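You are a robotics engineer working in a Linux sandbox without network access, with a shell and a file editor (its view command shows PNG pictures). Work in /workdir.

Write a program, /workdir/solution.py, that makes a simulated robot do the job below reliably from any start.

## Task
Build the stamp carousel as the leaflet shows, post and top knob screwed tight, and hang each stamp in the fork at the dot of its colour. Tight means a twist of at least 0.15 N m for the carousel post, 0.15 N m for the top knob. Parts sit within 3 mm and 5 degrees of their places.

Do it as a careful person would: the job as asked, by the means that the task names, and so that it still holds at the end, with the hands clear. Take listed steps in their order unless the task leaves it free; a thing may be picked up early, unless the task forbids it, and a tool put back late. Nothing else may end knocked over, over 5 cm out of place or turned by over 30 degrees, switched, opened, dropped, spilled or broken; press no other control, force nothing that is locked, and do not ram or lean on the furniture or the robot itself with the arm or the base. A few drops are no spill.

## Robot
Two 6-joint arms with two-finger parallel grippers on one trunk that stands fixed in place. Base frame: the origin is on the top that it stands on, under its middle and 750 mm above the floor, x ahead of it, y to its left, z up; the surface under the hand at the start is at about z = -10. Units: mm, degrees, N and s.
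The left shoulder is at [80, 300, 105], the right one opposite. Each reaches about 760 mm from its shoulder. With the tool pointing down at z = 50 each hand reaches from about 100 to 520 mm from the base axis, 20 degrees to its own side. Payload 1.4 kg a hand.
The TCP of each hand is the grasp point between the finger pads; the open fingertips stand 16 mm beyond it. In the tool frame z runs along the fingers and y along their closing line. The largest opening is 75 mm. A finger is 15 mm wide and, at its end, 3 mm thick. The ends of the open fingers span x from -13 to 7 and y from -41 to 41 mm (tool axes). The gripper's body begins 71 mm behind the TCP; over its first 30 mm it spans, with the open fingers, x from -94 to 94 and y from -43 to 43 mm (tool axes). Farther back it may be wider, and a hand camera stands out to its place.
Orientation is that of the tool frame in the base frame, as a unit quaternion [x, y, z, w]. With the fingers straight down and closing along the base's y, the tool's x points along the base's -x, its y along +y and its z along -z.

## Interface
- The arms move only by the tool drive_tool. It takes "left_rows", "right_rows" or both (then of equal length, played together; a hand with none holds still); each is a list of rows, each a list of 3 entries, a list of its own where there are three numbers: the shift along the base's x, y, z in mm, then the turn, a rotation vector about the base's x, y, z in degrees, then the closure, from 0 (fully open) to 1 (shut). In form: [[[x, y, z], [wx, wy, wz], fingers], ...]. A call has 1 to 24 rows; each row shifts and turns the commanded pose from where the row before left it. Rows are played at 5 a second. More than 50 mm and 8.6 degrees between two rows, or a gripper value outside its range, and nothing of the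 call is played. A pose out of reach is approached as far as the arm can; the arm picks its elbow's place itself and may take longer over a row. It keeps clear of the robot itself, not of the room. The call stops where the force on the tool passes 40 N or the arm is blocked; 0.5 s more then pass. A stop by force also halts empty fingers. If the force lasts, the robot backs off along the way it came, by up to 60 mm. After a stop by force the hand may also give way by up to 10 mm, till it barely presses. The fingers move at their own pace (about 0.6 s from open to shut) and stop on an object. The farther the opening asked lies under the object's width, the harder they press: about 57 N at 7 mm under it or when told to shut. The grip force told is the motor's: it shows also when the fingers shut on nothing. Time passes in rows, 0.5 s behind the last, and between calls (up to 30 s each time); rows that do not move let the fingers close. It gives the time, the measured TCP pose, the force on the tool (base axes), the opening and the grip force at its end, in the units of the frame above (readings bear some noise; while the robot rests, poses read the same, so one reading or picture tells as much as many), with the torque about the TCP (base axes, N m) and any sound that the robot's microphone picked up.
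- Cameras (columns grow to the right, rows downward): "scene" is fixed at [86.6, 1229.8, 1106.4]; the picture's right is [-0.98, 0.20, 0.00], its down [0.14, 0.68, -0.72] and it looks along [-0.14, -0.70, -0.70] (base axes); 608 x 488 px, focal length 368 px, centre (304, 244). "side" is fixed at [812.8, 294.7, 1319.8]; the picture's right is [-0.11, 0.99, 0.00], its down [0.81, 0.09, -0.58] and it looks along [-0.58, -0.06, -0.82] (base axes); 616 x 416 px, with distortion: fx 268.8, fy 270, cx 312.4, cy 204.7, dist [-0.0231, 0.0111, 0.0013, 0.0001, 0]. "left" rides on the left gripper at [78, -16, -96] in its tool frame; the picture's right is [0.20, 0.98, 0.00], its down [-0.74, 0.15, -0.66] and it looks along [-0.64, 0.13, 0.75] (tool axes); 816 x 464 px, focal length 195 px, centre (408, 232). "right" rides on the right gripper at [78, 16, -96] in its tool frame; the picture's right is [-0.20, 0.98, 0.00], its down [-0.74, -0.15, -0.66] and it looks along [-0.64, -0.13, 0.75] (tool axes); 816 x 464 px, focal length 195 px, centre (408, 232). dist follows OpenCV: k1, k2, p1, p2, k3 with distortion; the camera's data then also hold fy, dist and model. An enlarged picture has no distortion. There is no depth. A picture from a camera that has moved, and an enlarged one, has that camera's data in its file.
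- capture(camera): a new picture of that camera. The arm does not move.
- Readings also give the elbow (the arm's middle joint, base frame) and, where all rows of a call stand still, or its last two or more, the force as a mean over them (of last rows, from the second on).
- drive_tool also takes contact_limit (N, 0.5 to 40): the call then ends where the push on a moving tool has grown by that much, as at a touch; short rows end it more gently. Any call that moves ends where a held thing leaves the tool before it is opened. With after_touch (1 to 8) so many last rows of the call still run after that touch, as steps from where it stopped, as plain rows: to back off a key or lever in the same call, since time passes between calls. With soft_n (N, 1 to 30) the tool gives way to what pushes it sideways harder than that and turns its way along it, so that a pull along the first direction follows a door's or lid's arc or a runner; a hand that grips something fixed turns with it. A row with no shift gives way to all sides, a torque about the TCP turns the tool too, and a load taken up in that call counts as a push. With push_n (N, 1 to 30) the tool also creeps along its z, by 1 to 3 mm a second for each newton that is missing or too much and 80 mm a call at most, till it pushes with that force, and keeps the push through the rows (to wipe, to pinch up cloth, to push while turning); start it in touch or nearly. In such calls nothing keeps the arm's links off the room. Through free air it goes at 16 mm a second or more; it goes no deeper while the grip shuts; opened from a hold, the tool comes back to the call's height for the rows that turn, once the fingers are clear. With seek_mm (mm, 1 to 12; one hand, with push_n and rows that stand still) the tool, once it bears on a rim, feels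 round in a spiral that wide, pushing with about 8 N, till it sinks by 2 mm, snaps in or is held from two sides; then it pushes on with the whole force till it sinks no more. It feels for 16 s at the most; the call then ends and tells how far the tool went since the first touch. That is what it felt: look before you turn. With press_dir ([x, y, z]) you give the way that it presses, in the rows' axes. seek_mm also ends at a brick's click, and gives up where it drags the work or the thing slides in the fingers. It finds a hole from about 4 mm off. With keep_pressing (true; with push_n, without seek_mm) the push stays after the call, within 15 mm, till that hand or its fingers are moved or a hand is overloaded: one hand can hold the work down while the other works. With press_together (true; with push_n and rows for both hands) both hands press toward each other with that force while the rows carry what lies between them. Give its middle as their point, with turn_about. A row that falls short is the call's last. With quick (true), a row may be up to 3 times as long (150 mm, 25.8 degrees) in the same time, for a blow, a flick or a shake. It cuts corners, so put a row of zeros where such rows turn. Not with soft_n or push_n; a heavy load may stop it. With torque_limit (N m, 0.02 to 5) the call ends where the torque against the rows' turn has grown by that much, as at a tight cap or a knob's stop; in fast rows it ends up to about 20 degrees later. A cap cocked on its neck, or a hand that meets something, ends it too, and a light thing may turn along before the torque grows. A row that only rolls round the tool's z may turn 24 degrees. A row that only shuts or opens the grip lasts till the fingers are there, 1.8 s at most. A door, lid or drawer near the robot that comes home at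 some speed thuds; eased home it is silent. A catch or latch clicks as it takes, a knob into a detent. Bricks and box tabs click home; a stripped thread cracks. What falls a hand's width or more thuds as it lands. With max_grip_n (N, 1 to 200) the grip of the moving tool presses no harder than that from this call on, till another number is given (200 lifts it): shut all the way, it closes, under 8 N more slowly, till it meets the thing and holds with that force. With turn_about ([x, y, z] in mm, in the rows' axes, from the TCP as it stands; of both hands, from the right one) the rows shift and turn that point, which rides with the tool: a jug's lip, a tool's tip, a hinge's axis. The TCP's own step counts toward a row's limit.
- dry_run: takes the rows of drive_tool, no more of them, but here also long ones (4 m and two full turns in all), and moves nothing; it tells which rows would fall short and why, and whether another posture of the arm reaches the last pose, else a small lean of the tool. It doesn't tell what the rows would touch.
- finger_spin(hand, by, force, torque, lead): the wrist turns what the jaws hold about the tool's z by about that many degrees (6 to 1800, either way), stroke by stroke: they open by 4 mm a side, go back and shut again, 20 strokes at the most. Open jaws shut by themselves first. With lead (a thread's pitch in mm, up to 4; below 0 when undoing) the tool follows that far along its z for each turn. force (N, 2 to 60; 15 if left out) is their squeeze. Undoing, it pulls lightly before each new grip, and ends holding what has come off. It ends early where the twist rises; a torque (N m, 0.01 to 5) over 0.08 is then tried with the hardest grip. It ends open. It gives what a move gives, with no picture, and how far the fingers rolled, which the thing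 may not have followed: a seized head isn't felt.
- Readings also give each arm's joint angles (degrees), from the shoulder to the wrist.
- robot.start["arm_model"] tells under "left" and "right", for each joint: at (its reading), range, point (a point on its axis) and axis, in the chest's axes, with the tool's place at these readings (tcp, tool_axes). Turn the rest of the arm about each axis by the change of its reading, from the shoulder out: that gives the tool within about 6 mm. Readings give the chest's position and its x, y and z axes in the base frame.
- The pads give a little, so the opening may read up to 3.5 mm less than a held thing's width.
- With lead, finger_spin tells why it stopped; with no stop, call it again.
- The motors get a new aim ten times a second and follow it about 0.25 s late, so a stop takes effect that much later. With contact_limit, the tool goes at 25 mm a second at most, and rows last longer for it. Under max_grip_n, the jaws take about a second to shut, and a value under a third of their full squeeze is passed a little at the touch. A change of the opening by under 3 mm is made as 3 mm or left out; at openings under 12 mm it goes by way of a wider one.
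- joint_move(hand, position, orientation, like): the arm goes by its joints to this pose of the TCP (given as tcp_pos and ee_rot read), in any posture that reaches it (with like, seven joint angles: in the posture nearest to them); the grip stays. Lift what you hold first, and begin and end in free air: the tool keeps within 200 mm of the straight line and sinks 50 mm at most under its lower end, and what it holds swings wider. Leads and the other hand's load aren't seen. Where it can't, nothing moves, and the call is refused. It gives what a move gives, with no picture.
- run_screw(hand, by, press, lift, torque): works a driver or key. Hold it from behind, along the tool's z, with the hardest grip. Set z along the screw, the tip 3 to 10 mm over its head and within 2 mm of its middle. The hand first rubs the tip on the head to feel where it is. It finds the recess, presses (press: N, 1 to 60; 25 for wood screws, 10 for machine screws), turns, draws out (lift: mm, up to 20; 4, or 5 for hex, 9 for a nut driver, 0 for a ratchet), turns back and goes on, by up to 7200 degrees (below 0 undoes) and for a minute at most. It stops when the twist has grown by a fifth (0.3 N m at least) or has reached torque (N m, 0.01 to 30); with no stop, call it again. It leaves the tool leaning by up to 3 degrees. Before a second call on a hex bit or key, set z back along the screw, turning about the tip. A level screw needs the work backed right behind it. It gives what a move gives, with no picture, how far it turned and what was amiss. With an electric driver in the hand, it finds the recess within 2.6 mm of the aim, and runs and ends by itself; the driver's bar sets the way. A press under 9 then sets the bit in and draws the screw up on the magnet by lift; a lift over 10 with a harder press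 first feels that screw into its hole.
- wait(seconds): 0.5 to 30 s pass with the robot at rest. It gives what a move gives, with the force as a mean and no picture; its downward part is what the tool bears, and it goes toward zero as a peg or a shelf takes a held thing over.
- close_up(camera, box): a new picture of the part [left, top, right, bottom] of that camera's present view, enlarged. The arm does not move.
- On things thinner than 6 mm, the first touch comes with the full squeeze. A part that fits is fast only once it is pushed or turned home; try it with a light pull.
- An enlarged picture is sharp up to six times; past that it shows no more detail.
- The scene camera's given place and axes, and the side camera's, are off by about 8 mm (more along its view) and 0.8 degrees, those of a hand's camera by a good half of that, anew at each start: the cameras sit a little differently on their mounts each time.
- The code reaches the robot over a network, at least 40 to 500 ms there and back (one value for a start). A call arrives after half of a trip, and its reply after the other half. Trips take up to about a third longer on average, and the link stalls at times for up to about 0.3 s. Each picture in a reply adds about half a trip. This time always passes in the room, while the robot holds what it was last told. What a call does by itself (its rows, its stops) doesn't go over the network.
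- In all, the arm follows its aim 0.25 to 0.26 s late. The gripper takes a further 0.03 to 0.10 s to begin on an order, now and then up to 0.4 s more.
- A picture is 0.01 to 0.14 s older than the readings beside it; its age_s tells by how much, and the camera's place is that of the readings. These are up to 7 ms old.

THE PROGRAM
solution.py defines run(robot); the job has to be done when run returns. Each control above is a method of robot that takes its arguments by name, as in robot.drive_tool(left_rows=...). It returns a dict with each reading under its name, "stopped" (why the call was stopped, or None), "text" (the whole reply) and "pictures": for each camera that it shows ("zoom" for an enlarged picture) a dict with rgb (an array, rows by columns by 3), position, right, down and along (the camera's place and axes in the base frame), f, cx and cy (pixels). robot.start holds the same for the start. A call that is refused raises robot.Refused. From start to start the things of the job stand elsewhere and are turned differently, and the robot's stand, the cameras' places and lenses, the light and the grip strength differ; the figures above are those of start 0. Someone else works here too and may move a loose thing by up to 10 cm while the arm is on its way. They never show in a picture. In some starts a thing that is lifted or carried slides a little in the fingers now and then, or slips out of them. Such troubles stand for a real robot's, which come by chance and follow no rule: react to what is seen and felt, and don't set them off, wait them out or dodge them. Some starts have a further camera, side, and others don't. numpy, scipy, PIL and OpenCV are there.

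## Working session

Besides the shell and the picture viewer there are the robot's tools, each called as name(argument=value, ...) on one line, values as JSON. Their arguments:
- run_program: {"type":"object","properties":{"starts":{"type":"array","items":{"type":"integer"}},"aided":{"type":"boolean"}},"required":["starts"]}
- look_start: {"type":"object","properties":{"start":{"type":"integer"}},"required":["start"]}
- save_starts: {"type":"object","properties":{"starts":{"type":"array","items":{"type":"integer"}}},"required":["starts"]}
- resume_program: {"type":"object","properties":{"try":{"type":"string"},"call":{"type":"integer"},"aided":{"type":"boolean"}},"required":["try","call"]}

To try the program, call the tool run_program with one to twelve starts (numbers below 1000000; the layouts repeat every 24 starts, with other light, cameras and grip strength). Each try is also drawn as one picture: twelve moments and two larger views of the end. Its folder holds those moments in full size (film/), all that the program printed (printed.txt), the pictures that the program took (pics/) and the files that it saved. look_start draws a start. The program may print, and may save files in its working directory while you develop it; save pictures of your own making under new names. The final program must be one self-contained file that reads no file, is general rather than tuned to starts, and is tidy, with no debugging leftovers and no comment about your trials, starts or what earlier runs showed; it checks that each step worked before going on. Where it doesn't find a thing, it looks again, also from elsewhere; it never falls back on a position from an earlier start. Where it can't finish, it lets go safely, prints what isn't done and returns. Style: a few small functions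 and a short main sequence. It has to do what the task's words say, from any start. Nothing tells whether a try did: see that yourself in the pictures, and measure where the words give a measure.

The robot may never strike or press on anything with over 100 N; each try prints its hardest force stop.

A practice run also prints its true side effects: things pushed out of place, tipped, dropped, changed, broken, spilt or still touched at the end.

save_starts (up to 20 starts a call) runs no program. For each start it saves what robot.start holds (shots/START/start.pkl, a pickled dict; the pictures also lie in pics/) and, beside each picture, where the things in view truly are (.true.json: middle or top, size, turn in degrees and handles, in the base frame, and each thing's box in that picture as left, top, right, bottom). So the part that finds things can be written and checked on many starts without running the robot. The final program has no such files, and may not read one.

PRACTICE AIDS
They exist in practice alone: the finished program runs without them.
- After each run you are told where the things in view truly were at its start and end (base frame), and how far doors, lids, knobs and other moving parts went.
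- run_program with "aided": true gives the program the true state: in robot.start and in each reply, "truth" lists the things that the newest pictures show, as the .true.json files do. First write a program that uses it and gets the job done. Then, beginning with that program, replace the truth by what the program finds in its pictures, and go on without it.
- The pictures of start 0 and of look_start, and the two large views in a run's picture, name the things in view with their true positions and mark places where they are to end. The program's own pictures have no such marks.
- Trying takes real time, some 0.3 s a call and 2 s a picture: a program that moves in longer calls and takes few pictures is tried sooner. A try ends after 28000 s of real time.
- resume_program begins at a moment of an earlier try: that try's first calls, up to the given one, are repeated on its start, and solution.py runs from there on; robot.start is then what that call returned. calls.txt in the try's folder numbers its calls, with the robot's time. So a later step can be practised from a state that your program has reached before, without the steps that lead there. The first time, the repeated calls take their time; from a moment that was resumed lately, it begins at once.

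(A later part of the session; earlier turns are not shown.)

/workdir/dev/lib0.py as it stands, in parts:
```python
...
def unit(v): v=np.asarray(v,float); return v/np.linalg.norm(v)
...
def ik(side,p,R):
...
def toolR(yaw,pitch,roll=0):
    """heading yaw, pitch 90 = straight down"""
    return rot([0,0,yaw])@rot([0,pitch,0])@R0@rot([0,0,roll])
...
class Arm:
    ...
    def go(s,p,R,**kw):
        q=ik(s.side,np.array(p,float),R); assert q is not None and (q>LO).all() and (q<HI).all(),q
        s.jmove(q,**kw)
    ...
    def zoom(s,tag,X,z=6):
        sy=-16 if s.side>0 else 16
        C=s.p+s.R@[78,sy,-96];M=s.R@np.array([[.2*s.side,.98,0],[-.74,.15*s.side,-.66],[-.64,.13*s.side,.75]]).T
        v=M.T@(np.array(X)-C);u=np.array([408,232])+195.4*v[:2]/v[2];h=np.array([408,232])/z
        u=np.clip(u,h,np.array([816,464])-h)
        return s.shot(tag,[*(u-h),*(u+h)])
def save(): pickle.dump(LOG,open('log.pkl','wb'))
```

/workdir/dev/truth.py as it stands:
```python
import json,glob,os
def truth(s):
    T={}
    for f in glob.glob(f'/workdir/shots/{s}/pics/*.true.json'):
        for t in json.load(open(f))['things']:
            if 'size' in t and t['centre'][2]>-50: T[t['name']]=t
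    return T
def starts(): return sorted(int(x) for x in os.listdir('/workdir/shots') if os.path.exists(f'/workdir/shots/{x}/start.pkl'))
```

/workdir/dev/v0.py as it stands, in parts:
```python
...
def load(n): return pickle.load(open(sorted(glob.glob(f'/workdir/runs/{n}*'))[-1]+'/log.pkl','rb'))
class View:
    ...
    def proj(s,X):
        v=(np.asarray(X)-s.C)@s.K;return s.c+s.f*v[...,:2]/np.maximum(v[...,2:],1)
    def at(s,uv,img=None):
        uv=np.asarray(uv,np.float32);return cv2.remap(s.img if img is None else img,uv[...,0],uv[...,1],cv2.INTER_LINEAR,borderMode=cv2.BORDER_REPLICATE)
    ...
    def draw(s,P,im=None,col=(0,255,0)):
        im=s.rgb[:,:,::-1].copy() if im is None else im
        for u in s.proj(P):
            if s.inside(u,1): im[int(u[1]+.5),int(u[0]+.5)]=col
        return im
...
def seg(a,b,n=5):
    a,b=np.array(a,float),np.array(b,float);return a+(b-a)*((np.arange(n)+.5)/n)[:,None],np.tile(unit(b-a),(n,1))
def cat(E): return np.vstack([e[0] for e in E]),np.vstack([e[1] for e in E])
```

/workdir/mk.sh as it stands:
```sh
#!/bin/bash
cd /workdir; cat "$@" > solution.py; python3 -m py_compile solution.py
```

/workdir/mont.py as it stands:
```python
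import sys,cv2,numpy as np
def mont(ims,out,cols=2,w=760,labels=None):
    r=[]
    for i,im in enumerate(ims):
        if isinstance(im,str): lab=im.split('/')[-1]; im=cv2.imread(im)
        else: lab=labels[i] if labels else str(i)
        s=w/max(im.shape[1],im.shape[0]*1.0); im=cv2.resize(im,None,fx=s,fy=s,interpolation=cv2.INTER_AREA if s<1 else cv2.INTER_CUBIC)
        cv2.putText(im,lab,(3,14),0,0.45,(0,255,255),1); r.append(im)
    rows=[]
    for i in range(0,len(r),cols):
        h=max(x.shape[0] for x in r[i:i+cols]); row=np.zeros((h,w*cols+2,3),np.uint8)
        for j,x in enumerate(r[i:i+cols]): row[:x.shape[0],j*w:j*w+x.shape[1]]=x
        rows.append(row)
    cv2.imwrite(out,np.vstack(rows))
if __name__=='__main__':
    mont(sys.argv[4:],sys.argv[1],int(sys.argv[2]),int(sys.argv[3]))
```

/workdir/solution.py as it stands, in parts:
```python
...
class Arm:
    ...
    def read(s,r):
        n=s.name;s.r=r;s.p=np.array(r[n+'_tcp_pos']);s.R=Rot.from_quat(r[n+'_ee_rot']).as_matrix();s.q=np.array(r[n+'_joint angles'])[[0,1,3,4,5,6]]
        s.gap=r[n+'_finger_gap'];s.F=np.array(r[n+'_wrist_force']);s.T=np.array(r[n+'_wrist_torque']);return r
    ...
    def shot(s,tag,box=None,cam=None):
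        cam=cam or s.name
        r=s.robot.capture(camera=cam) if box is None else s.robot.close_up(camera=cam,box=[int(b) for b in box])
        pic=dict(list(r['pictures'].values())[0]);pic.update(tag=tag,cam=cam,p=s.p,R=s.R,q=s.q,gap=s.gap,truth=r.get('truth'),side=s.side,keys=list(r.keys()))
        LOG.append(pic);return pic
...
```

```bash
cd /workdir && ls runs; python3 - <<'E'
import sys;sys.path.insert(0,'/workdir/dev')
from v0 import *
for run in('*start17','*start3'):
    L=load(run);print(run,len(L),(L[-1]['rt']-L[0]['rt'])/len(L));n=len(L)//3
    for b in range(3):
        B=L[b*n:(b+1)*n];Rn=[l for l in B if l['tag']=='rand']
        off=np.array([l['c']-l['q'] for l in Rn]);mv=np.array([l['q']-l['q0'] for l in Rn])
        for sg in(1,-1):
            o=np.where(mv*sg>.5,off,np.nan);print(' off',sg,np.nanmean(o,0),'sd',np.nanstd(o,0))
        for tag in('dither1_1','dither1_1.6','dither2_1','dither2_1.6'):
            e=np.array([l['p']-l['cp'] for l in B if l['tag']==tag]);o=np.array([l['c']-l['q'] for l in B if l['tag']==tag]);print('  ',tag,e.mean(0),e.std(0),o.mean(0),o.std(0))
        if b==0 and run=='*start17':
            for l in B:
                if l['tag']=='creep':print(l['c']-l['q'],l['q']-l['q0'])
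E
```

```text
003_start0
004_start0
007_start25
007_start4
007_start53
008_start53
009_start17
009_start3
*start17 255 1.5004763612560197
 off 1 [0.37 0.83 0.75 0.83 0.78 0.88] sd [0.09 0.25 0.09 0.21 0.15 0.2 ]
 off -1 [-0.3  -1.5  -1.03 -0.81 -0.94 -1.09] sd [0.08 0.04 0.17 0.22 0.18 0.19]
   dither1_1 [ 0.95 -0.66 -0.64] [1.55 1.19 4.33] [-0.04 -0.35  0.24 -0.01 -0.02 -0.23] [0.14 0.7  0.47 0.1  0.1  0.06]
   dither1_1.6 [ 1.19 -0.31 -2.53] [1.61 0.8  1.66] [-0.04 -0.72  0.16  0.13 -0.12 -0.03] [0.03 0.68 0.38 0.06 0.04 0.06]
   dither2_1 [ 1.2   0.21 -1.18] [1.05 0.44 1.39] [ 0.1  -0.22 -0.02  0.27 -0.06  0.04] [0.05 0.36 0.21 0.06 0.05 0.12]
   dither2_1.6 [ 0.34 -0.14 -3.06] [0.47 0.74 0.79] [-0.03 -0.51 -0.19  0.3  -0.06 -0.04] [0.13 0.28 0.16 0.08 0.06 0.09]
[ 0.4  -0.45 -0.75  0.67 -0.26  0.87] [ 0.02 -0.01 -0.38  0.72 -0.56  0.23]
[ 0.48 -0.35 -0.84  0.86  0.07  0.96] [ 0.07  0.06 -0.06  0.11 -0.03  0.31]
[ 0.13 -0.13 -1.02  0.98  0.2   0.74] [ 0.51 -0.07  0.04  0.18  0.17  0.62]
[ 0.27 -0.02 -1.19  0.98  0.49  0.8 ] [0.01 0.04 0.01 0.31 0.01 0.34]
[ 0.35  0.09 -0.8   0.64  0.72  0.77] [ 0.06  0.04 -0.54  0.63  0.07  0.42]
[ 0.4   0.11 -0.79  0.58  0.66  0.62] [ 0.1   0.13 -0.16  0.36  0.36  0.55]
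[ 0.49  0.39 -1.    0.68  0.88  0.84] [ 0.06 -0.13  0.06  0.21  0.07  0.18]
[ 0.5   0.47 -0.9   0.71  0.87  0.74] [ 0.14  0.07 -0.25  0.27  0.31  0.51]
[ 0.42  0.56 -0.91  0.67  0.68  0.55] [ 0.23  0.06 -0.14  0.34  0.49  0.59]
[ 0.42  0.81 -0.98  0.69  0.66  0.55] [ 0.15 -0.1  -0.08  0.27  0.31  0.4 ]
[ 0.57  0.9  -1.06  0.69  0.82  0.72] [ 0.    0.06 -0.07  0.3   0.15  0.23]
[ 0.56  0.97 -0.92  0.75  1.02  0.84] [ 0.16  0.08 -0.29  0.24  0.09  0.28]
[ 0.32  0.78 -0.87  0.7   0.55  0.6 ] [ 0.38  0.35 -0.2   0.35  0.77  0.64]
[ 0.4   1.   -1.1   0.82  0.69  0.56] [ 0.07 -0.07  0.08  0.18  0.16  0.44]
[ 0.27  0.89 -0.97  0.5   0.39  0.19] [-0.03 -0.04  0.02  0.02  0.   -0.03]
[ 0.19  0.76 -0.83  0.24  0.19 -0.14] [-0.07 -0.01  0.01 -0.03 -0.1  -0.07]
[-0.    0.61 -0.71 -0.04 -0.11 -0.47] [ 0.04 -0.01  0.03 -0.02  0.   -0.07]
[-0.03  0.43 -0.49 -0.37 -0.41 -0.86] [-0.12  0.04 -0.06  0.03  0.01 -0.01]
[-0.03  0.2  -0.27 -0.6  -0.52 -0.86] [-0.15  0.07 -0.07 -0.07 -0.2  -0.41]
[-0.19  0.11 -0.18 -0.75 -0.76 -0.81] [ 0.01 -0.06  0.06 -0.15 -0.06 -0.45]
[-0.25 -0.01 -0.04 -0.57 -0.63 -0.76] [-0.09 -0.02  0.01 -0.49 -0.43 -0.45]
[-0.44 -0.18  0.14 -0.74 -0.86 -0.96] [ 0.04  0.02 -0.04 -0.13 -0.07 -0.2 ]
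[-0.45 -0.34  0.3  -0.77 -0.66 -0.87] [-0.14  0.   -0.01 -0.27 -0.5  -0.49]
[-0.45 -0.45  0.4  -0.64 -0.74 -1.  ] [-0.15 -0.04  0.05 -0.43 -0.22 -0.26]
[-0.52 -0.55  0.48 -0.75 -0.87 -0.96] [-0.09 -0.05  0.07 -0.19 -0.17 -0.45]
[-0.49 -0.72  0.72 -0.53 -0.76 -0.84] [-0.18  0.02 -0.09 -0.52 -0.41 -0.52]
[-0.6  -0.87  0.88 -0.77 -0.84 -1.08] [-0.04  0.   -0.01 -0.05 -0.22 -0.16]
[-0.42 -1.09  0.96 -0.75 -0.86 -0.91] [-0.32  0.07  0.07 -0.33 -0.29 -0.57]
 off 1 [0.36 1.5  0.47 0.78 0.87 0.98] sd [0.06 0.17 0.24 0.33 0.12 0.24]
 off -1 [-0.25 -2.02 -1.05 -0.81 -0.79 -1.03] sd [0.08 0.   0.26 0.19 0.23 0.37]
   dither1_1 [-0.86 -0.63 -6.54] [0.59 1.48 2.4 ] [-0.07 -0.95 -0.03 -0.07  0.04  0.02] [0.13 0.42 0.27 0.13 0.17 0.12]
   dither1_1.6 [-0.74 -0.65  1.16] [1.02 0.34 4.33] [ 0.01  0.36 -0.26  0.04  0.23 -0.04] [0.07 0.56 0.28 0.06 0.09 0.07]
   dither2_1 [-0.07 -0.08  2.35] [1.11 0.67 2.7 ] [ 0.07  0.49 -0.22  0.13  0.23  0.12] [0.09 0.45 0.23 0.08 0.06 0.14]
   dither2_1.6 [-1.27 -0.6  -3.71] [0.63 0.4  2.54] [-0.03 -0.24 -0.46  0.15  0.15  0.13] [0.06 0.43 0.18 0.17 0.11 0.12]
 off 1 [0.28 0.45 0.74 0.84 0.83 0.92] sd [0.19 0.09 0.19 0.2  0.16 0.23]
 off -1 [-0.53 -0.86 -1.1  -0.83 -0.88 -1.14] sd [0.09 0.15 0.1  0.3  0.12 0.18]
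   dither1_1 [ 0.34 -0.38 -0.12] [2.34 0.48 1.37] [-0.22 -0.16  0.12 -0.01 -0.19 -0.16] [0.09 0.34 0.52 0.08 0.2  0.08]
   dither1_1.6 [-1.65  0.36 -1.57] [0.36 0.55 0.38] [-0.23 -0.18 -0.29 -0.1  -0.12 -0.11] [0.18 0.17 0.13 0.07 0.07 0.13]
   dither2_1 [-0.37  0.32 -0.3 ] [0.73 0.43 1.14] [-0.05 -0.18  0.04 -0.18 -0.12 -0.1 ] [0.08 0.21 0.28 0.09 0.08 0.07]
   dither2_1.6 [-0.4   0.09 -0.71] [0.44 0.29 0.47] [-0.1  -0.17 -0.06 -0.06 -0.1  -0.16] [0.06 0.06 0.13 0.05 0.02 0.16]
*start3 255 1.3841166327981387
 off 1 [0.51 0.81 0.94 0.84 0.88 0.93] sd [0.21 0.   0.15 0.24 0.1  0.17]
 off -1 [-0.49 -1.16 -1.21 -0.96 -1.01 -0.95] sd [0.14 0.27 0.23 0.1  0.2  0.21]
   dither1_1 [ 0.35 -0.89 -0.57] [1.89 1.43 4.68] [-0.12 -0.39  0.28 -0.17  0.04 -0.05] [0.19 0.75 0.62 0.21 0.07 0.03]
   dither1_1.6 [ 0.44  0.19 -2.56] [2.29 1.01 1.76] [-0.06 -0.65  0.05  0.03 -0.21  0.05] [0.14 0.64 0.41 0.14 0.07 0.08]
   dither2_1 [-0.47  0.56 -1.98] [1.25 0.72 1.43] [-0.01 -0.16 -0.33  0.21 -0.11  0.08] [0.1  0.41 0.16 0.19 0.08 0.14]
   dither2_1.6 [ 0.51  0.34 -2.61] [1.17 0.38 1.15] [-0.03 -0.39 -0.21  0.33 -0.17  0.17] [0.11 0.13 0.22 0.04 0.05 0.17]
 off 1 [0.52 0.98 0.97 0.6  0.96 0.98] sd [0.11 0.28 0.25 0.48 0.12 0.3 ]
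 off -1 [-0.39 -1.68 -0.68 -0.78 -0.86 -0.99] sd [0.11 0.   0.64 0.25 0.15 0.28]
   dither1_1 [-1.01 -1.13 -7.27] [2.53 1.77 1.35] [-0.14 -1.   -0.12 -0.03  0.04 -0.04] [0.2  0.35 0.65 0.13 0.15 0.06]
   dither1_1.6 [-0.24 -1.13 -0.29] [0.59 0.35 4.47] [-0.11  0.13 -0.24  0.14  0.13  0.04] [0.05 0.62 0.11 0.08 0.04 0.09]
   dither2_1 [-0.24 -0.38  0.6 ] [1.27 0.19 3.26] [-0.02  0.23 -0.22  0.14  0.1   0.02] [0.06 0.4  0.39 0.24 0.09 0.02]
   dither2_1.6 [-1.9  -0.07 -3.26] [0.96 0.48 3.58] [ 0.05 -0.06 -0.64  0.18  0.16  0.09] [0.08 0.53 0.19 0.07 0.05 0.14]
 off 1 [0.49 0.31 1.08 0.7  0.82 0.87] sd [0.22 0.17 0.17 0.19 0.1  0.57]
 off -1 [-0.54 -0.72 -1.04 -0.93 -0.92 -1.02] sd [0.17 0.22 0.19 0.14 0.17 0.16]
   dither1_1 [ 0.71 -0.1   0.6 ] [2.87 0.83 1.91] [-0.19 -0.14  0.29 -0.14 -0.31 -0.19] [0.21 0.2  0.6  0.11 0.14 0.11]
   dither1_1.6 [-2.05  0.73 -1.94] [1.35 0.67 0.96] [-0.27 -0.1  -0.42 -0.1  -0.23 -0.16] [0.11 0.08 0.28 0.1  0.08 0.17]
   dither2_1 [-0.49  0.1   0.08] [1.75 1.24 1.74] [-0.17 -0.05  0.06 -0.18 -0.15 -0.07] [0.15 0.08 0.46 0.08 0.03 0.17]
   dither2_1.6 [-0.38 -0.44 -0.41] [0.69 0.68 1.2 ] [-0.3  -0.11 -0.01 -0.02 -0.14 -0.11] [0.16 0.17 0.23 0.1  0.05 0.24]
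```

```bash
cd /workdir
cat > dev/e5.py <<'E'
def run(robot):
    T={t['name']:np.array(t['centre']) for t in robot.start['truth']}
    L=Arm(robot,'left');R=Arm(robot,'right')
    try:
        R.go([260,-110,150],toolR(20,55))
        for X in ([505,0,45],[515,-205,45],[545,-160,115],[550,-255,115]):R.zoom('leaf',X,6)
        R.go([400,-130,110],toolR(50,75));R.zoom('leaf',[515,-205,45],2.5);R.zoom('leaf',[550,-255,115],2.5)
        R.go([400,-130,110],toolR(10,75));R.zoom('leaf',[505,0,45],3)
        R.go([260,-110,150],toolR(20,55))
        R.go([185,-100,110],toolR(40,65));R.go([185,-100,45],toolR(40,65))
        for n in('carousel foot','brass collar','carousel post','nylon spacer','top knob'):R.zoom(n,T[n],6)
        R.go([185,-100,45],toolR(0,65))
        for n in('carousel foot','brass collar','carousel post','blue copy stamp','black checked stamp','white sent stamp'):R.zoom(n,T[n],4.5)
        R.go([185,-100,110],toolR(40,65));R.go([260,-250,160],toolR(20,70))
        L.go([260,280,140],toolR(0,70));L.go([250,265,50],toolR(-50,65))
        for n in('nylon spacer','top knob','carousel post','stamp wheel'):L.zoom(n,T[n],6)
    finally: save()
E
./mk.sh dev/lib0.py dev/e5.py;  python3 -c "
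from solution import *
for s,p,a in ((-1,[260,-110,150],(20,55)),(-1,[400,-130,110],(50,75)),(-1,[400,-130,110],(10,75)),(-1,[185,-100,110],(40,65)),(-1,[185,-100,45],(40,65)),(-1,[185,-100,45],(0,65)),(1,[260,280,140],(0,70)),(1,[250,265,50],(-50,65))):print(ik(s,np.array(p,float),toolR(*a)))"
```

```text
[ 49.64 -19.28 118.38  49.57 106.48  24.99]
[ 26.53  19.87  83.75  62.57  84.08 -22.75]
[26.59 19.69 84.04 61.87 94.24 16.05]
[ 60.59 -21.01 125.75  51.68  98.55  18.81]
[ 60.59 -18.52 139.15  35.79  98.55  18.81]
[ 64.69 -11.7  133.15  47.28 112.46  62.44]
[  6.19 -24.47 120.11  64.46  92.11   5.82]
[  3.93 -26.78 142.2   46.66  72.28 -43.25]
```

run_program(starts=[53], aided=true)

```text
start 53: the program ran to its end; ended at 23 s after 33 calls; force stops 0; side effects: none; picture: runs/010_start53/film.png
truly, at the start (base frame, mm): carousel foot middle [332.0, -119.0, 13.0], turned -91.0 degrees; brass collar middle [275.0, -26.0, 4.0], turned -122.0 degrees; red urgent stamp middle [377.0, -373.0, 37.0], turned -87.0 degrees; blue copy stamp middle [272.0, -225.0, 29.0], turned -114.0 degrees; green paid stamp middle [449.0, -401.0, 37.0], turned 67.0 degrees; yellow draft stamp middle [254.0, -302.0, 37.0], turned -87.0 degrees; purple filed stamp middle [325.0, -409.0, 37.0], turned 174.0 degrees; white sent stamp middle [412.0, -222.0, 29.0], turned -66.0 degrees; orange void stamp middle [149.0, -443.0, 29.0], turned -152.0 degrees; black checked stamp middle [333.0, -225.0, 29.0], turned 22.0 degrees; stamp wheel middle [360.0, 138.0, 16.0], turned -87.0 degrees; nylon spacer middle [212.0, 122.0, 11.0], turned -30.0 degrees; carousel post middle [451.0, 34.0, 57.0], turned -87.0 degrees; top knob middle [236.0, 177.0, 19.0], turned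 74.0 degrees; stamp board middle [345.0, -336.0, 3.0], turned -87.0 degrees; carousel parts board middle [335.0, 119.0, 8.0], turned -87.0 degrees
truly, at the end (base frame, mm): carousel foot middle [332.0, -119.0, 13.0], turned -91.0 degrees; brass collar middle [275.0, -26.0, 4.0], turned -122.0 degrees; red urgent stamp middle [377.0, -373.0, 37.0], turned -87.0 degrees; blue copy stamp middle [272.0, -225.0, 29.0], turned -114.0 degrees; green paid stamp middle [449.0, -401.0, 37.0], turned 67.0 degrees; yellow draft stamp middle [254.0, -302.0, 37.0], turned -87.0 degrees; purple filed stamp middle [325.0, -409.0, 37.0], turned 174.0 degrees; white sent stamp middle [412.0, -222.0, 29.0], turned -66.0 degrees; orange void stamp middle [149.0, -443.0, 29.0], turned -152.0 degrees; black checked stamp middle [333.0, -225.0, 29.0], turned 22.0 degrees; stamp wheel middle [360.0, 138.0, 16.0], turned -87.0 degrees; nylon spacer middle [212.0, 122.0, 11.0], turned -30.0 degrees; carousel post middle [451.0, 34.0, 57.0], turned -87.0 degrees; top knob middle [236.0, 177.0, 19.0], turned 74.0 degrees; carousel parts board middle [335.0, 119.0, 8.0], turned -87.0 degrees; stamp board middle [345.0, -336.0, 3.0], turned -87.0 degrees
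truly, parts that move: brown postal box front bottom flap turns from 90 (shut) to 0 (open) degrees: 0 at the start, 0 to 0 on the way, 0 at the end
```

```bash
cd /workdir && python3 - <<'E'
import sys;sys.path.insert(0,'/workdir/dev')
from v0 import *
L=load('01*53');print([(i,l['tag']) for i,l in enumerate(L)])
mont([l['rgb'][::-1,::-1,::-1].copy() for l in (L[0],L[1],L[2],L[4],L[5],L[6])],'pics/m.png',2,760)
E
```

```text
[(0, 'leaf'), (1, 'leaf'), (2, 'leaf'), (3, 'leaf'), (4, 'leaf'), (5, 'leaf'), (6, 'leaf'), (7, 'carousel foot'), (8, 'brass collar'), (9, 'carousel post'), (10, 'nylon spacer'), (11, 'top knob'), (12, 'carousel foot'), (13, 'brass collar'), (14, 'carousel post'), (15, 'blue copy stamp'), (16, 'black checked stamp'), (17, 'white sent stamp'), (18, 'nylon spacer'), (19, 'top knob'), (20, 'carousel post'), (21, 'stamp wheel')]
```

View /workdir/pics/m.png

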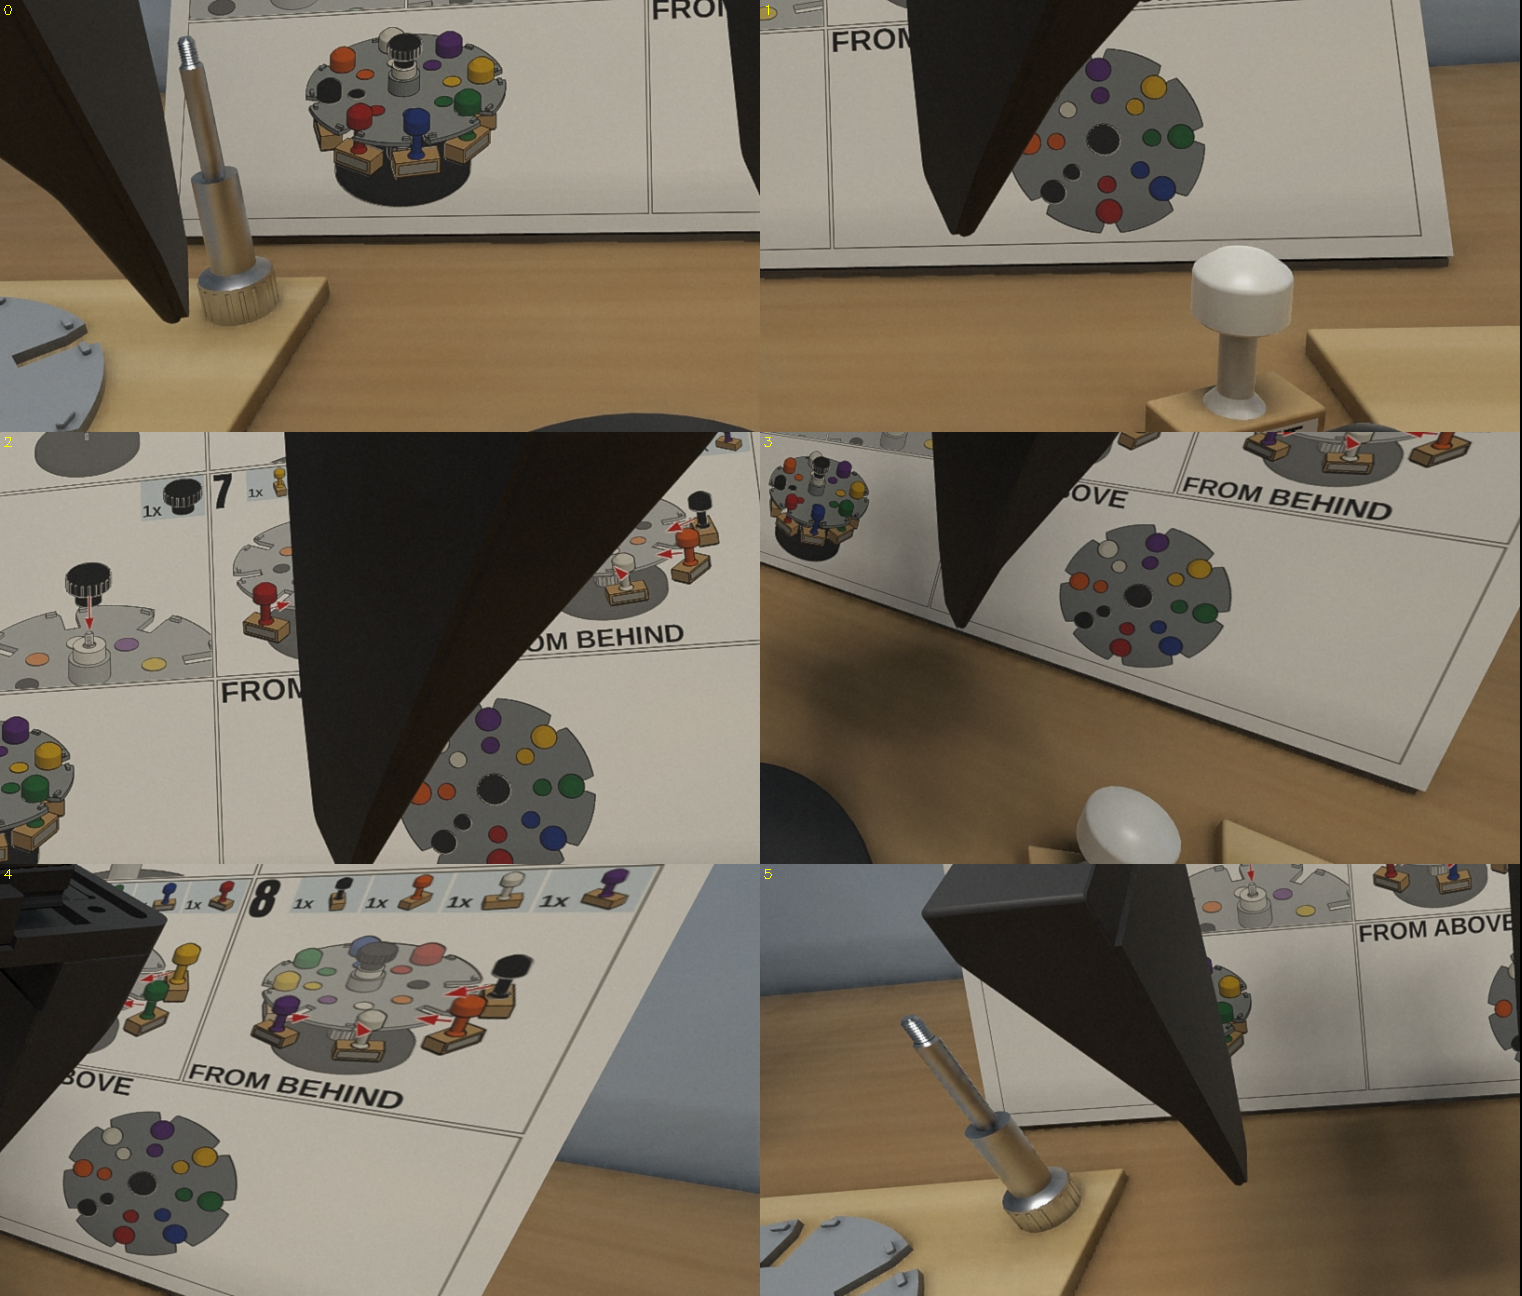

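```bash
cd /workdir && python3 - <<'E'
import sys;sys.path.insert(0,'/workdir/dev')
from v0 import *
L=load('01*53');T={t['name']:t for l in L for t in l['truth']}
def rect(l,name,w,h,s):
    v=View(l);t=T[name];p=np.array([*t['centre'][:2],t['foot_top_z'][0]]);d=p-v.C;e=unit([d[1],-d[0],0])
    X,Z=np.meshgrid(np.arange(-w,w,1/s),np.arange(h+20,-20,-1/s));P=p+X[...,None]*e+Z[...,None]*np.array([0,0,1])
    im=(255*(v.at(v.proj(P),v.rgb)[:,:,::-1]/255.)**.7).astype(np.uint8).copy()
    im[::int(10*s),::3]=255;im[::3,::int(10*s)]=255
    print(name,np.degrees(np.arctan2(-d[2]-h/2,np.hypot(*d[:2]))).round(),np.linalg.norm(d).round());return im
A=[rect(L[20],'carousel post',70,100,4),rect(L[15],'blue copy stamp',50,60,5),rect(L[16],'black checked stamp',50,60,5),rect(L[19],'top knob',35,30,7),rect(L[18],'nylon spacer',25,10,10),L[12]['rgb'][::-1,::-1,::-1].copy()]
mont(A,'pics/m.png',3,500)
E
```

```text
carousel post 7.0 429.0
blue copy stamp 16.0 263.0
black checked stamp 13.0 312.0
top knob 27.0 203.0
nylon spacer 24.0 243.0
```

View /workdir/pics/m.png

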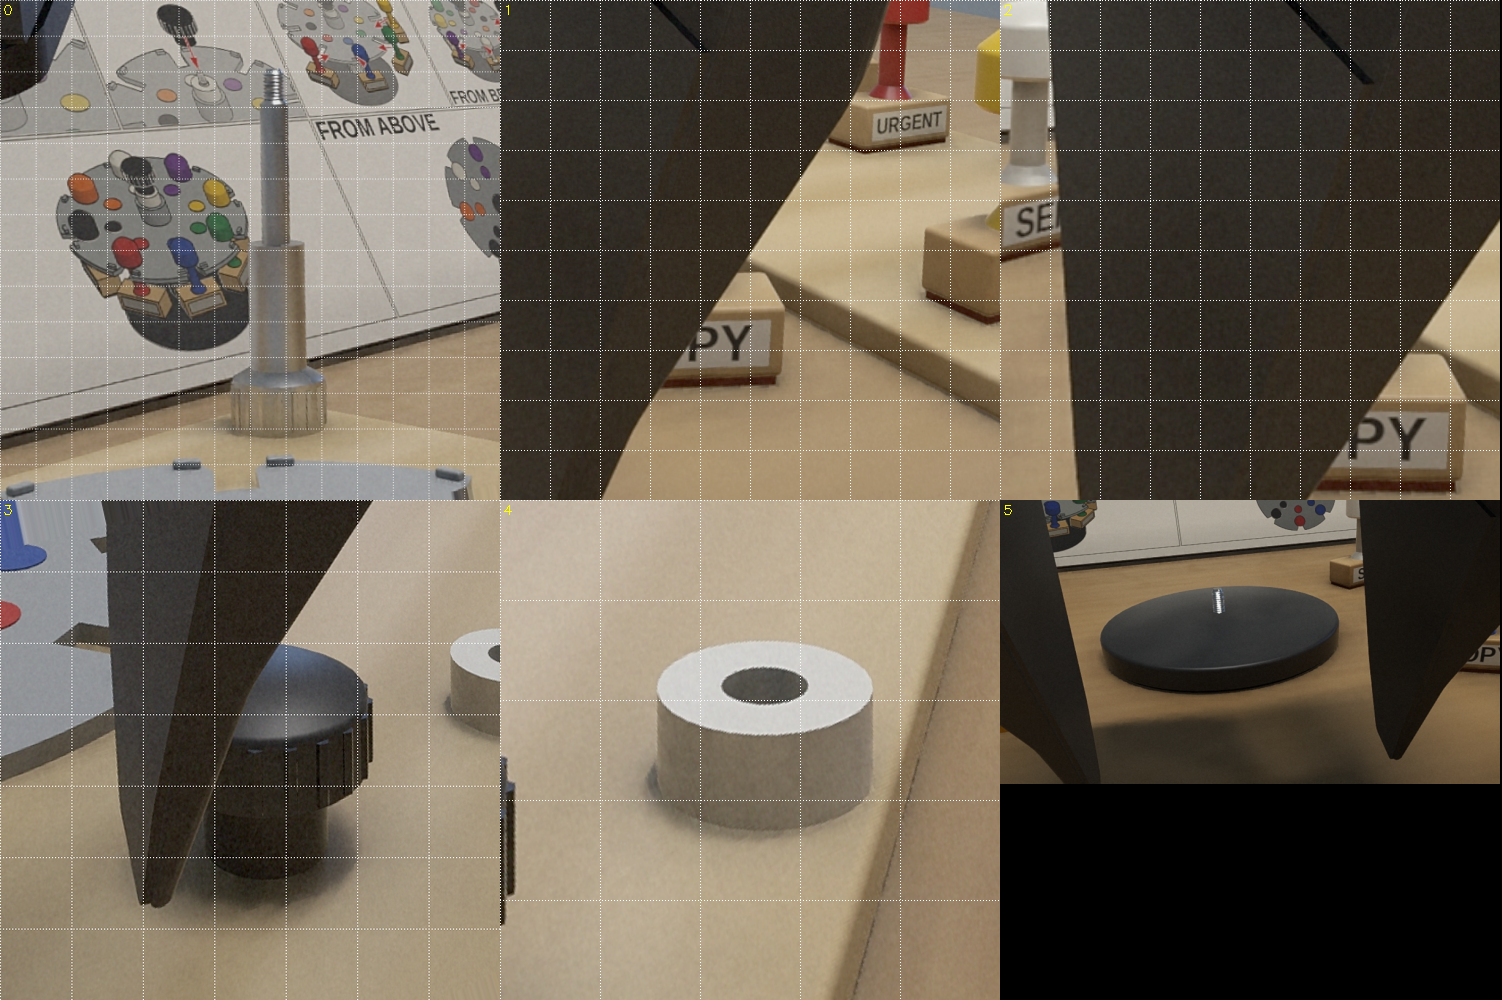

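```bash
mkdir -p /workdir/src && cd /workdir
cat > src/10_geom.py <<'E'
"""Builds the stamp carousel and hangs the stamps, guided by the hand cameras.

Poses are 4x4 matrices in a frame like the base frame, but with the desk top at z = 0.
A part's own frame has its origin in the middle of its underside and z along its axis.
Lengths are in mm and angles in degrees.
"""
import cv2
import numpy as np
from scipy import ndimage
from scipy.optimize import least_squares
from scipy.spatial.transform import Rotation

EX, EY, EZ = np.eye(3)


class Trouble(Exception):
    """A step did not work out."""


# ---------------------------------------------------------------- geometry

def unit(v):
    return v / (np.linalg.norm(v, axis=-1, keepdims=True) + 1e-12)


def norm(v):
    return np.linalg.norm(v, axis=-1)


def rot(vector):
    return cv2.Rodrigues(np.radians(np.asarray(vector, float)))[0]


def rotvec(matrix):
    return np.degrees(cv2.Rodrigues(np.ascontiguousarray(matrix[:3, :3]))[0].ravel())


def pose(position=(0, 0, 0), turn=(0, 0, 0)):
    T = np.eye(4)
    T[:3, :3], T[:3, 3] = rot(turn), position
    return T


def inv(T):
    return np.linalg.inv(T)


def apply(T, points):
    return np.asarray(points) @ T[:3, :3].T + T[:3, 3]


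def nudged(T, twist):
    """T shifted by twist[:3] and turned about its own origin by twist[3:]."""
    out = T.copy()
    out[:3, 3] += twist[:3]
    if len(twist) > 3:
        out[:3, :3] = rot(twist[3:]) @ T[:3, :3]
    return out


def twist_between(A, B):
    return np.r_[B[:3, 3] - A[:3, 3], rotvec(B[:3, :3] @ A[:3, :3].T)]


def lean(T):
    return np.degrees(np.arccos(np.clip(T[2, 2], -1, 1)))


def heading(angle):
    a = np.radians(angle)
    return np.stack([np.cos(a), np.sin(a), 0 * a], -1)


def bearing(v):
    return np.degrees(np.arctan2(v[1], v[0]))


def wrap(angle):
    return (angle + 180) % 360 - 180


def segments(corners, step):
    """Points along a polyline, with its direction at each."""
    corners = np.asarray(corners, float)
    points, along = [], []
    for a, b in zip(corners, corners[1:]):
        n = max(1, int(norm(b - a) / step))
        points.append(a + np.outer((np.arange(n) + .5) / n, b - a))
        along.append(np.tile(unit(b - a), (n, 1)))
    return np.vstack(points), np.vstack(along)


def circle(centre, radius, step):
    angles = np.linspace(0, 360, max(12, int(6.3 * radius / step)), endpoint=False)
    return centre + radius * heading(angles), heading(angles + 90)


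def joined(edges):
    return tuple(np.vstack(column) for column in zip(*edges))


E
cat > src/30_view.py <<'E'
# ---------------------------------------------------------------- pictures

class View:
    """A picture from a hand camera, with the arm's state when it was taken."""

    def __init__(self, picture, arm):
        self.rgb, self.f = picture["rgb"], picture["f"]
        self.centre = np.array([picture["cx"], picture["cy"]]) - .5
        self.arm, self.state, self.gap = arm, (arm.motors, arm.play), arm.gap
        self.smooth = cv2.GaussianBlur(self.rgb.astype(np.float32), (0, 0), 1.0)
        self.locate()

    def locate(self):
        """Places the camera by the arm's present calibration, and masks the hand."""
        self.tool = self.arm.tool_at(*self.state)
        self.T = self.tool @ self.arm.camera
        self.free = np.pad(np.ones(np.array(self.rgb.shape[:2]) - 6, np.uint8), 3)
        for block in hand_blocks(self.gap):
            outline = self.project(apply(self.tool, block)).clip(-3e4, 3e4).astype(np.int32)
            cv2.fillConvexPoly(self.free, cv2.convexHull(outline), 0)

    def project(self, points):
        v = (points - self.T[:3, 3]) @ self.T[:3, :3]
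        return self.centre + self.f * v[..., :2] / np.maximum(v[..., 2:], 1)

    def scale(self, point):
        """Pixels to the millimetre at a point."""
        return self.f / max((point - self.T[:3, 3]) @ self.T[:3, 2], 1)

    def shows(self, points):
        return sample(self.free, self.project(points)) > 0

    def trace(self, points, along):
        """Where edge points fall in the picture, and their normals there."""
        uv = self.project(points)
        return uv, unit(self.project(points + .1 * along) - uv)[:, ::-1] * [1, -1]

    def match(self, uv, normal, reach):
        """How far along its normal each point's best edge lies, and how clear that is."""
        k = np.arange(-reach - 1, reach + 1.01, .5)
        line = uv[:, None] + k[:, None] * normal[:, None]
        aside = normal[:, None, ::-1] * [1, -1]
        colour = sum(sample(self.smooth, line + a * aside) for a in (-2, 0, 2)) / 3
        slope = norm(colour[:, 2:] - colour[:, :-2]) / (colour.mean((1, 2))[:, None] + 25)
        a, b, c = slope[:, :-2], slope[:, 1:-1], slope[:, 2:]
        merit = b * (b >= a) * (b >= c) * np.exp(-(k[2:-2] / reach) ** 2)
        best = np.arange(len(uv)), merit.argmax(1)
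        a, b, c = a[best], b[best], c[best]
        offset = k[2:-2][best[1]] + .5 * np.clip(.5 * (a - c) / (a - 2 * b + c - 1e-9), -1, 1)
        return offset, np.clip(b / .03, 0, 1) ** 2 * (merit[best] > 0)


def sample(image, uv):
    """The image's values at pixel positions; zero outside it."""
    flat = np.clip(uv, -9, 3e4).reshape(-1, 2).astype(np.float32)
    grid = np.resize(flat, (-(-len(flat) // 256), 256, 2))
    out = cv2.remap(image, grid, None, cv2.INTER_LINEAR)
    return out.reshape((-1,) + image.shape[2:])[:len(flat)].reshape(uv.shape[:-1] + image.shape[2:])


E
cat > dev/a4.py <<'E'
from v0 import *
from truth import starts
def poly(g,gap):
    E=[]
    for s in(1,-1):
        c=np.array([[g[0],g[9],-5],[g[1],0,16],[g[2],0,16],[g[2],g[3],16],[g[4],g[5],g[6]],[g[7],g[8],-22]])
        c[:,1]=(c[:,1]+gap/2)*s
        E+=[seg(c[i],c[i+1],n) for i,n in enumerate((10,4,2,8,10))]
    return cat(E)
g=np.array([-25,-4,6,2.5,6,6,0,6,14,0.]);V=[]
def add(pic,p,R,gap,key):
    v=View(pic);v.img=cv2.GaussianBlur(v.rgb.astype(np.float32),(0,0),.8)/90;v.C=R.T@(v.C-p);v.K=R.T@v.K;v.pic=None;V.append((v,gap,key))
n=0
for s in starts():
    d=pickle.load(open(f'/workdir/shots/{s}/start.pkl','rb'))
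    for h in('left','right'): add(d['pictures'][h],np.array(d[h+'_tcp_pos']),Rot.from_quat(d[h+'_ee_rot']).as_matrix(),75,n);n+=1
print('nominal',np.mean([v.C for v,_,k in V[::2]],0),np.mean([v.C for v,_,k in V[1::2]],0),np.mean([v.K.T for v,_,k in V[::2]],0).round(4).tolist(),np.mean([rotvec(v.K) for v,_,k in V[::2]],0),np.mean([rotvec(v.K) for v,_,k in V[1::2]],0),np.std([v.C for v,_,k in V[::2]],0))
for l in load('008')[12:14]:add(l,l['p'],l['R'],l['gap'],n)
n+=1;X=np.zeros((n,6))
for v,gap,k in V:
    P,T=poly(g,gap);u=v.proj(P);t=v.proj(P+T)-u;t/=np.linalg.norm(t,axis=1)[:,None];nn=t[:,::-1]*[1,-1]*np.repeat([1,-1],len(P)//2)[:,None]*v.f/195*1.5
    a=np.arange(-9,9.1,1);S=np.stack(np.meshgrid(a,a,np.arange(-12,13,2)),-1).reshape(-1,3)@v.K.T
    U=v.proj(P+S[:,None]);sc=np.abs(np.clip((v.at(U+nn)-v.at(U-nn)).mean(2),-.3,.3).mean(1));X[k,:3]=S[sc.argmax()]
from scipy.sparse import lil_matrix
for w in(3,2,2,1.5):
    M=[]
    for v,gap,k in V:
        P,T=poly(g,gap);M.append(v.match(P@rot(X[k,3:]).T+X[k,:3],T,w*(3 if v.f>300 else 1)))
    def F(x):
        X=x[10:].reshape(-1,6);Ps={gap:poly(x[:10],gap)[0] for gap in(75,53)}
        return np.r_[np.concatenate([(4 if v.f>300 else 1)*np.sqrt(m[2])*((v.proj(Ps[gap]@rot(X[k,3:]).T+X[k,:3])-m[0])*m[1]).sum(1)/.3 for (v,gap,k),m in zip(V,M)]),(X/[3,3,3,.3,.3,.3]).ravel()]
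    J=lil_matrix((68*len(V)+6*n,10+6*n));J[:68*len(V),:10]=1
    for i,(v,gap,k) in enumerate(V):J[68*i:68*i+68,10+6*k:16+6*k]=1
    for i in range(6*n):J[68*len(V)+i,10+i]=1
    o=least_squares(F,np.r_[g,X.ravel()],jac_sparsity=J,loss='soft_l1',max_nfev=30,x_scale='jac');g=o.x[:10];X=o.x[10:].reshape(-1,6)
    print(g,np.median(abs(o.fun))*.3,X.mean(0),X.std(0),X[-1])
print(np.std([X[k,:3]@v.K for v,_,k in V],0))
v,gap,k=V[-2];cv2.imwrite('/workdir/pics/m.png',v.draw(poly(g,gap)[0]@rot(X[k,3:]).T+X[k,:3]))
E
time python3 dev/a4.py
```

```text
nominal [ 77.92 -16.64 -96.8 ] [ 78.75  17.31 -96.88] [[0.2026, 0.9793, -0.0001], [-0.7389, 0.1528, -0.6562], [-0.6426, 0.133, 0.7546]] [-34.32 -27.94  74.72] [-29.5  -36.24  96.83] [0.37 0.2  0.27]
[-24.39  -5.47   5.89   2.81   5.68   7.45  -7.34   5.78  12.18   0.43] 0.13861298927035923 [-0.34  0.03 -0.78  0.01 -0.04  0.02] [4.13 2.86 4.43 0.33 0.34 0.33] [-3.04 -3.    2.53  0.31 -0.13 -0.43]
[-24.39  -5.66   5.7    2.79   5.68   7.73 -11.1    5.89  12.08   0.33] 0.0948225934591281 [-0.09  0.01 -0.77  0.   -0.02 -0.01] [4.11 2.87 4.41 0.36 0.33 0.26] [-2.74 -2.98  2.53  0.36 -0.15 -0.3 ]
[-24.26  -5.69   5.67   2.77   5.8    7.56 -10.97   5.98  12.     0.29] 0.08131345398691754 [-0.04  0.01 -0.77 -0.01  0.   -0.02] [4.1  2.88 4.4  0.43 0.39 0.36] [-2.68 -2.97  2.53  0.38 -0.15 -0.28]
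[-24.31  -5.68   5.68   2.77   5.75   7.57 -10.83   5.92  12.07   0.3 ] 0.07866609633891232 [-0.05  0.01 -0.78 -0.    0.01 -0.03] [4.1  2.87 4.4  0.45 0.39 0.39] [-2.7  -2.97  2.53  0.38 -0.14 -0.29]
[2.82 3.03 5.21]
real	0m14.251s
user	0m21.951s
sys	0m1.282s
```

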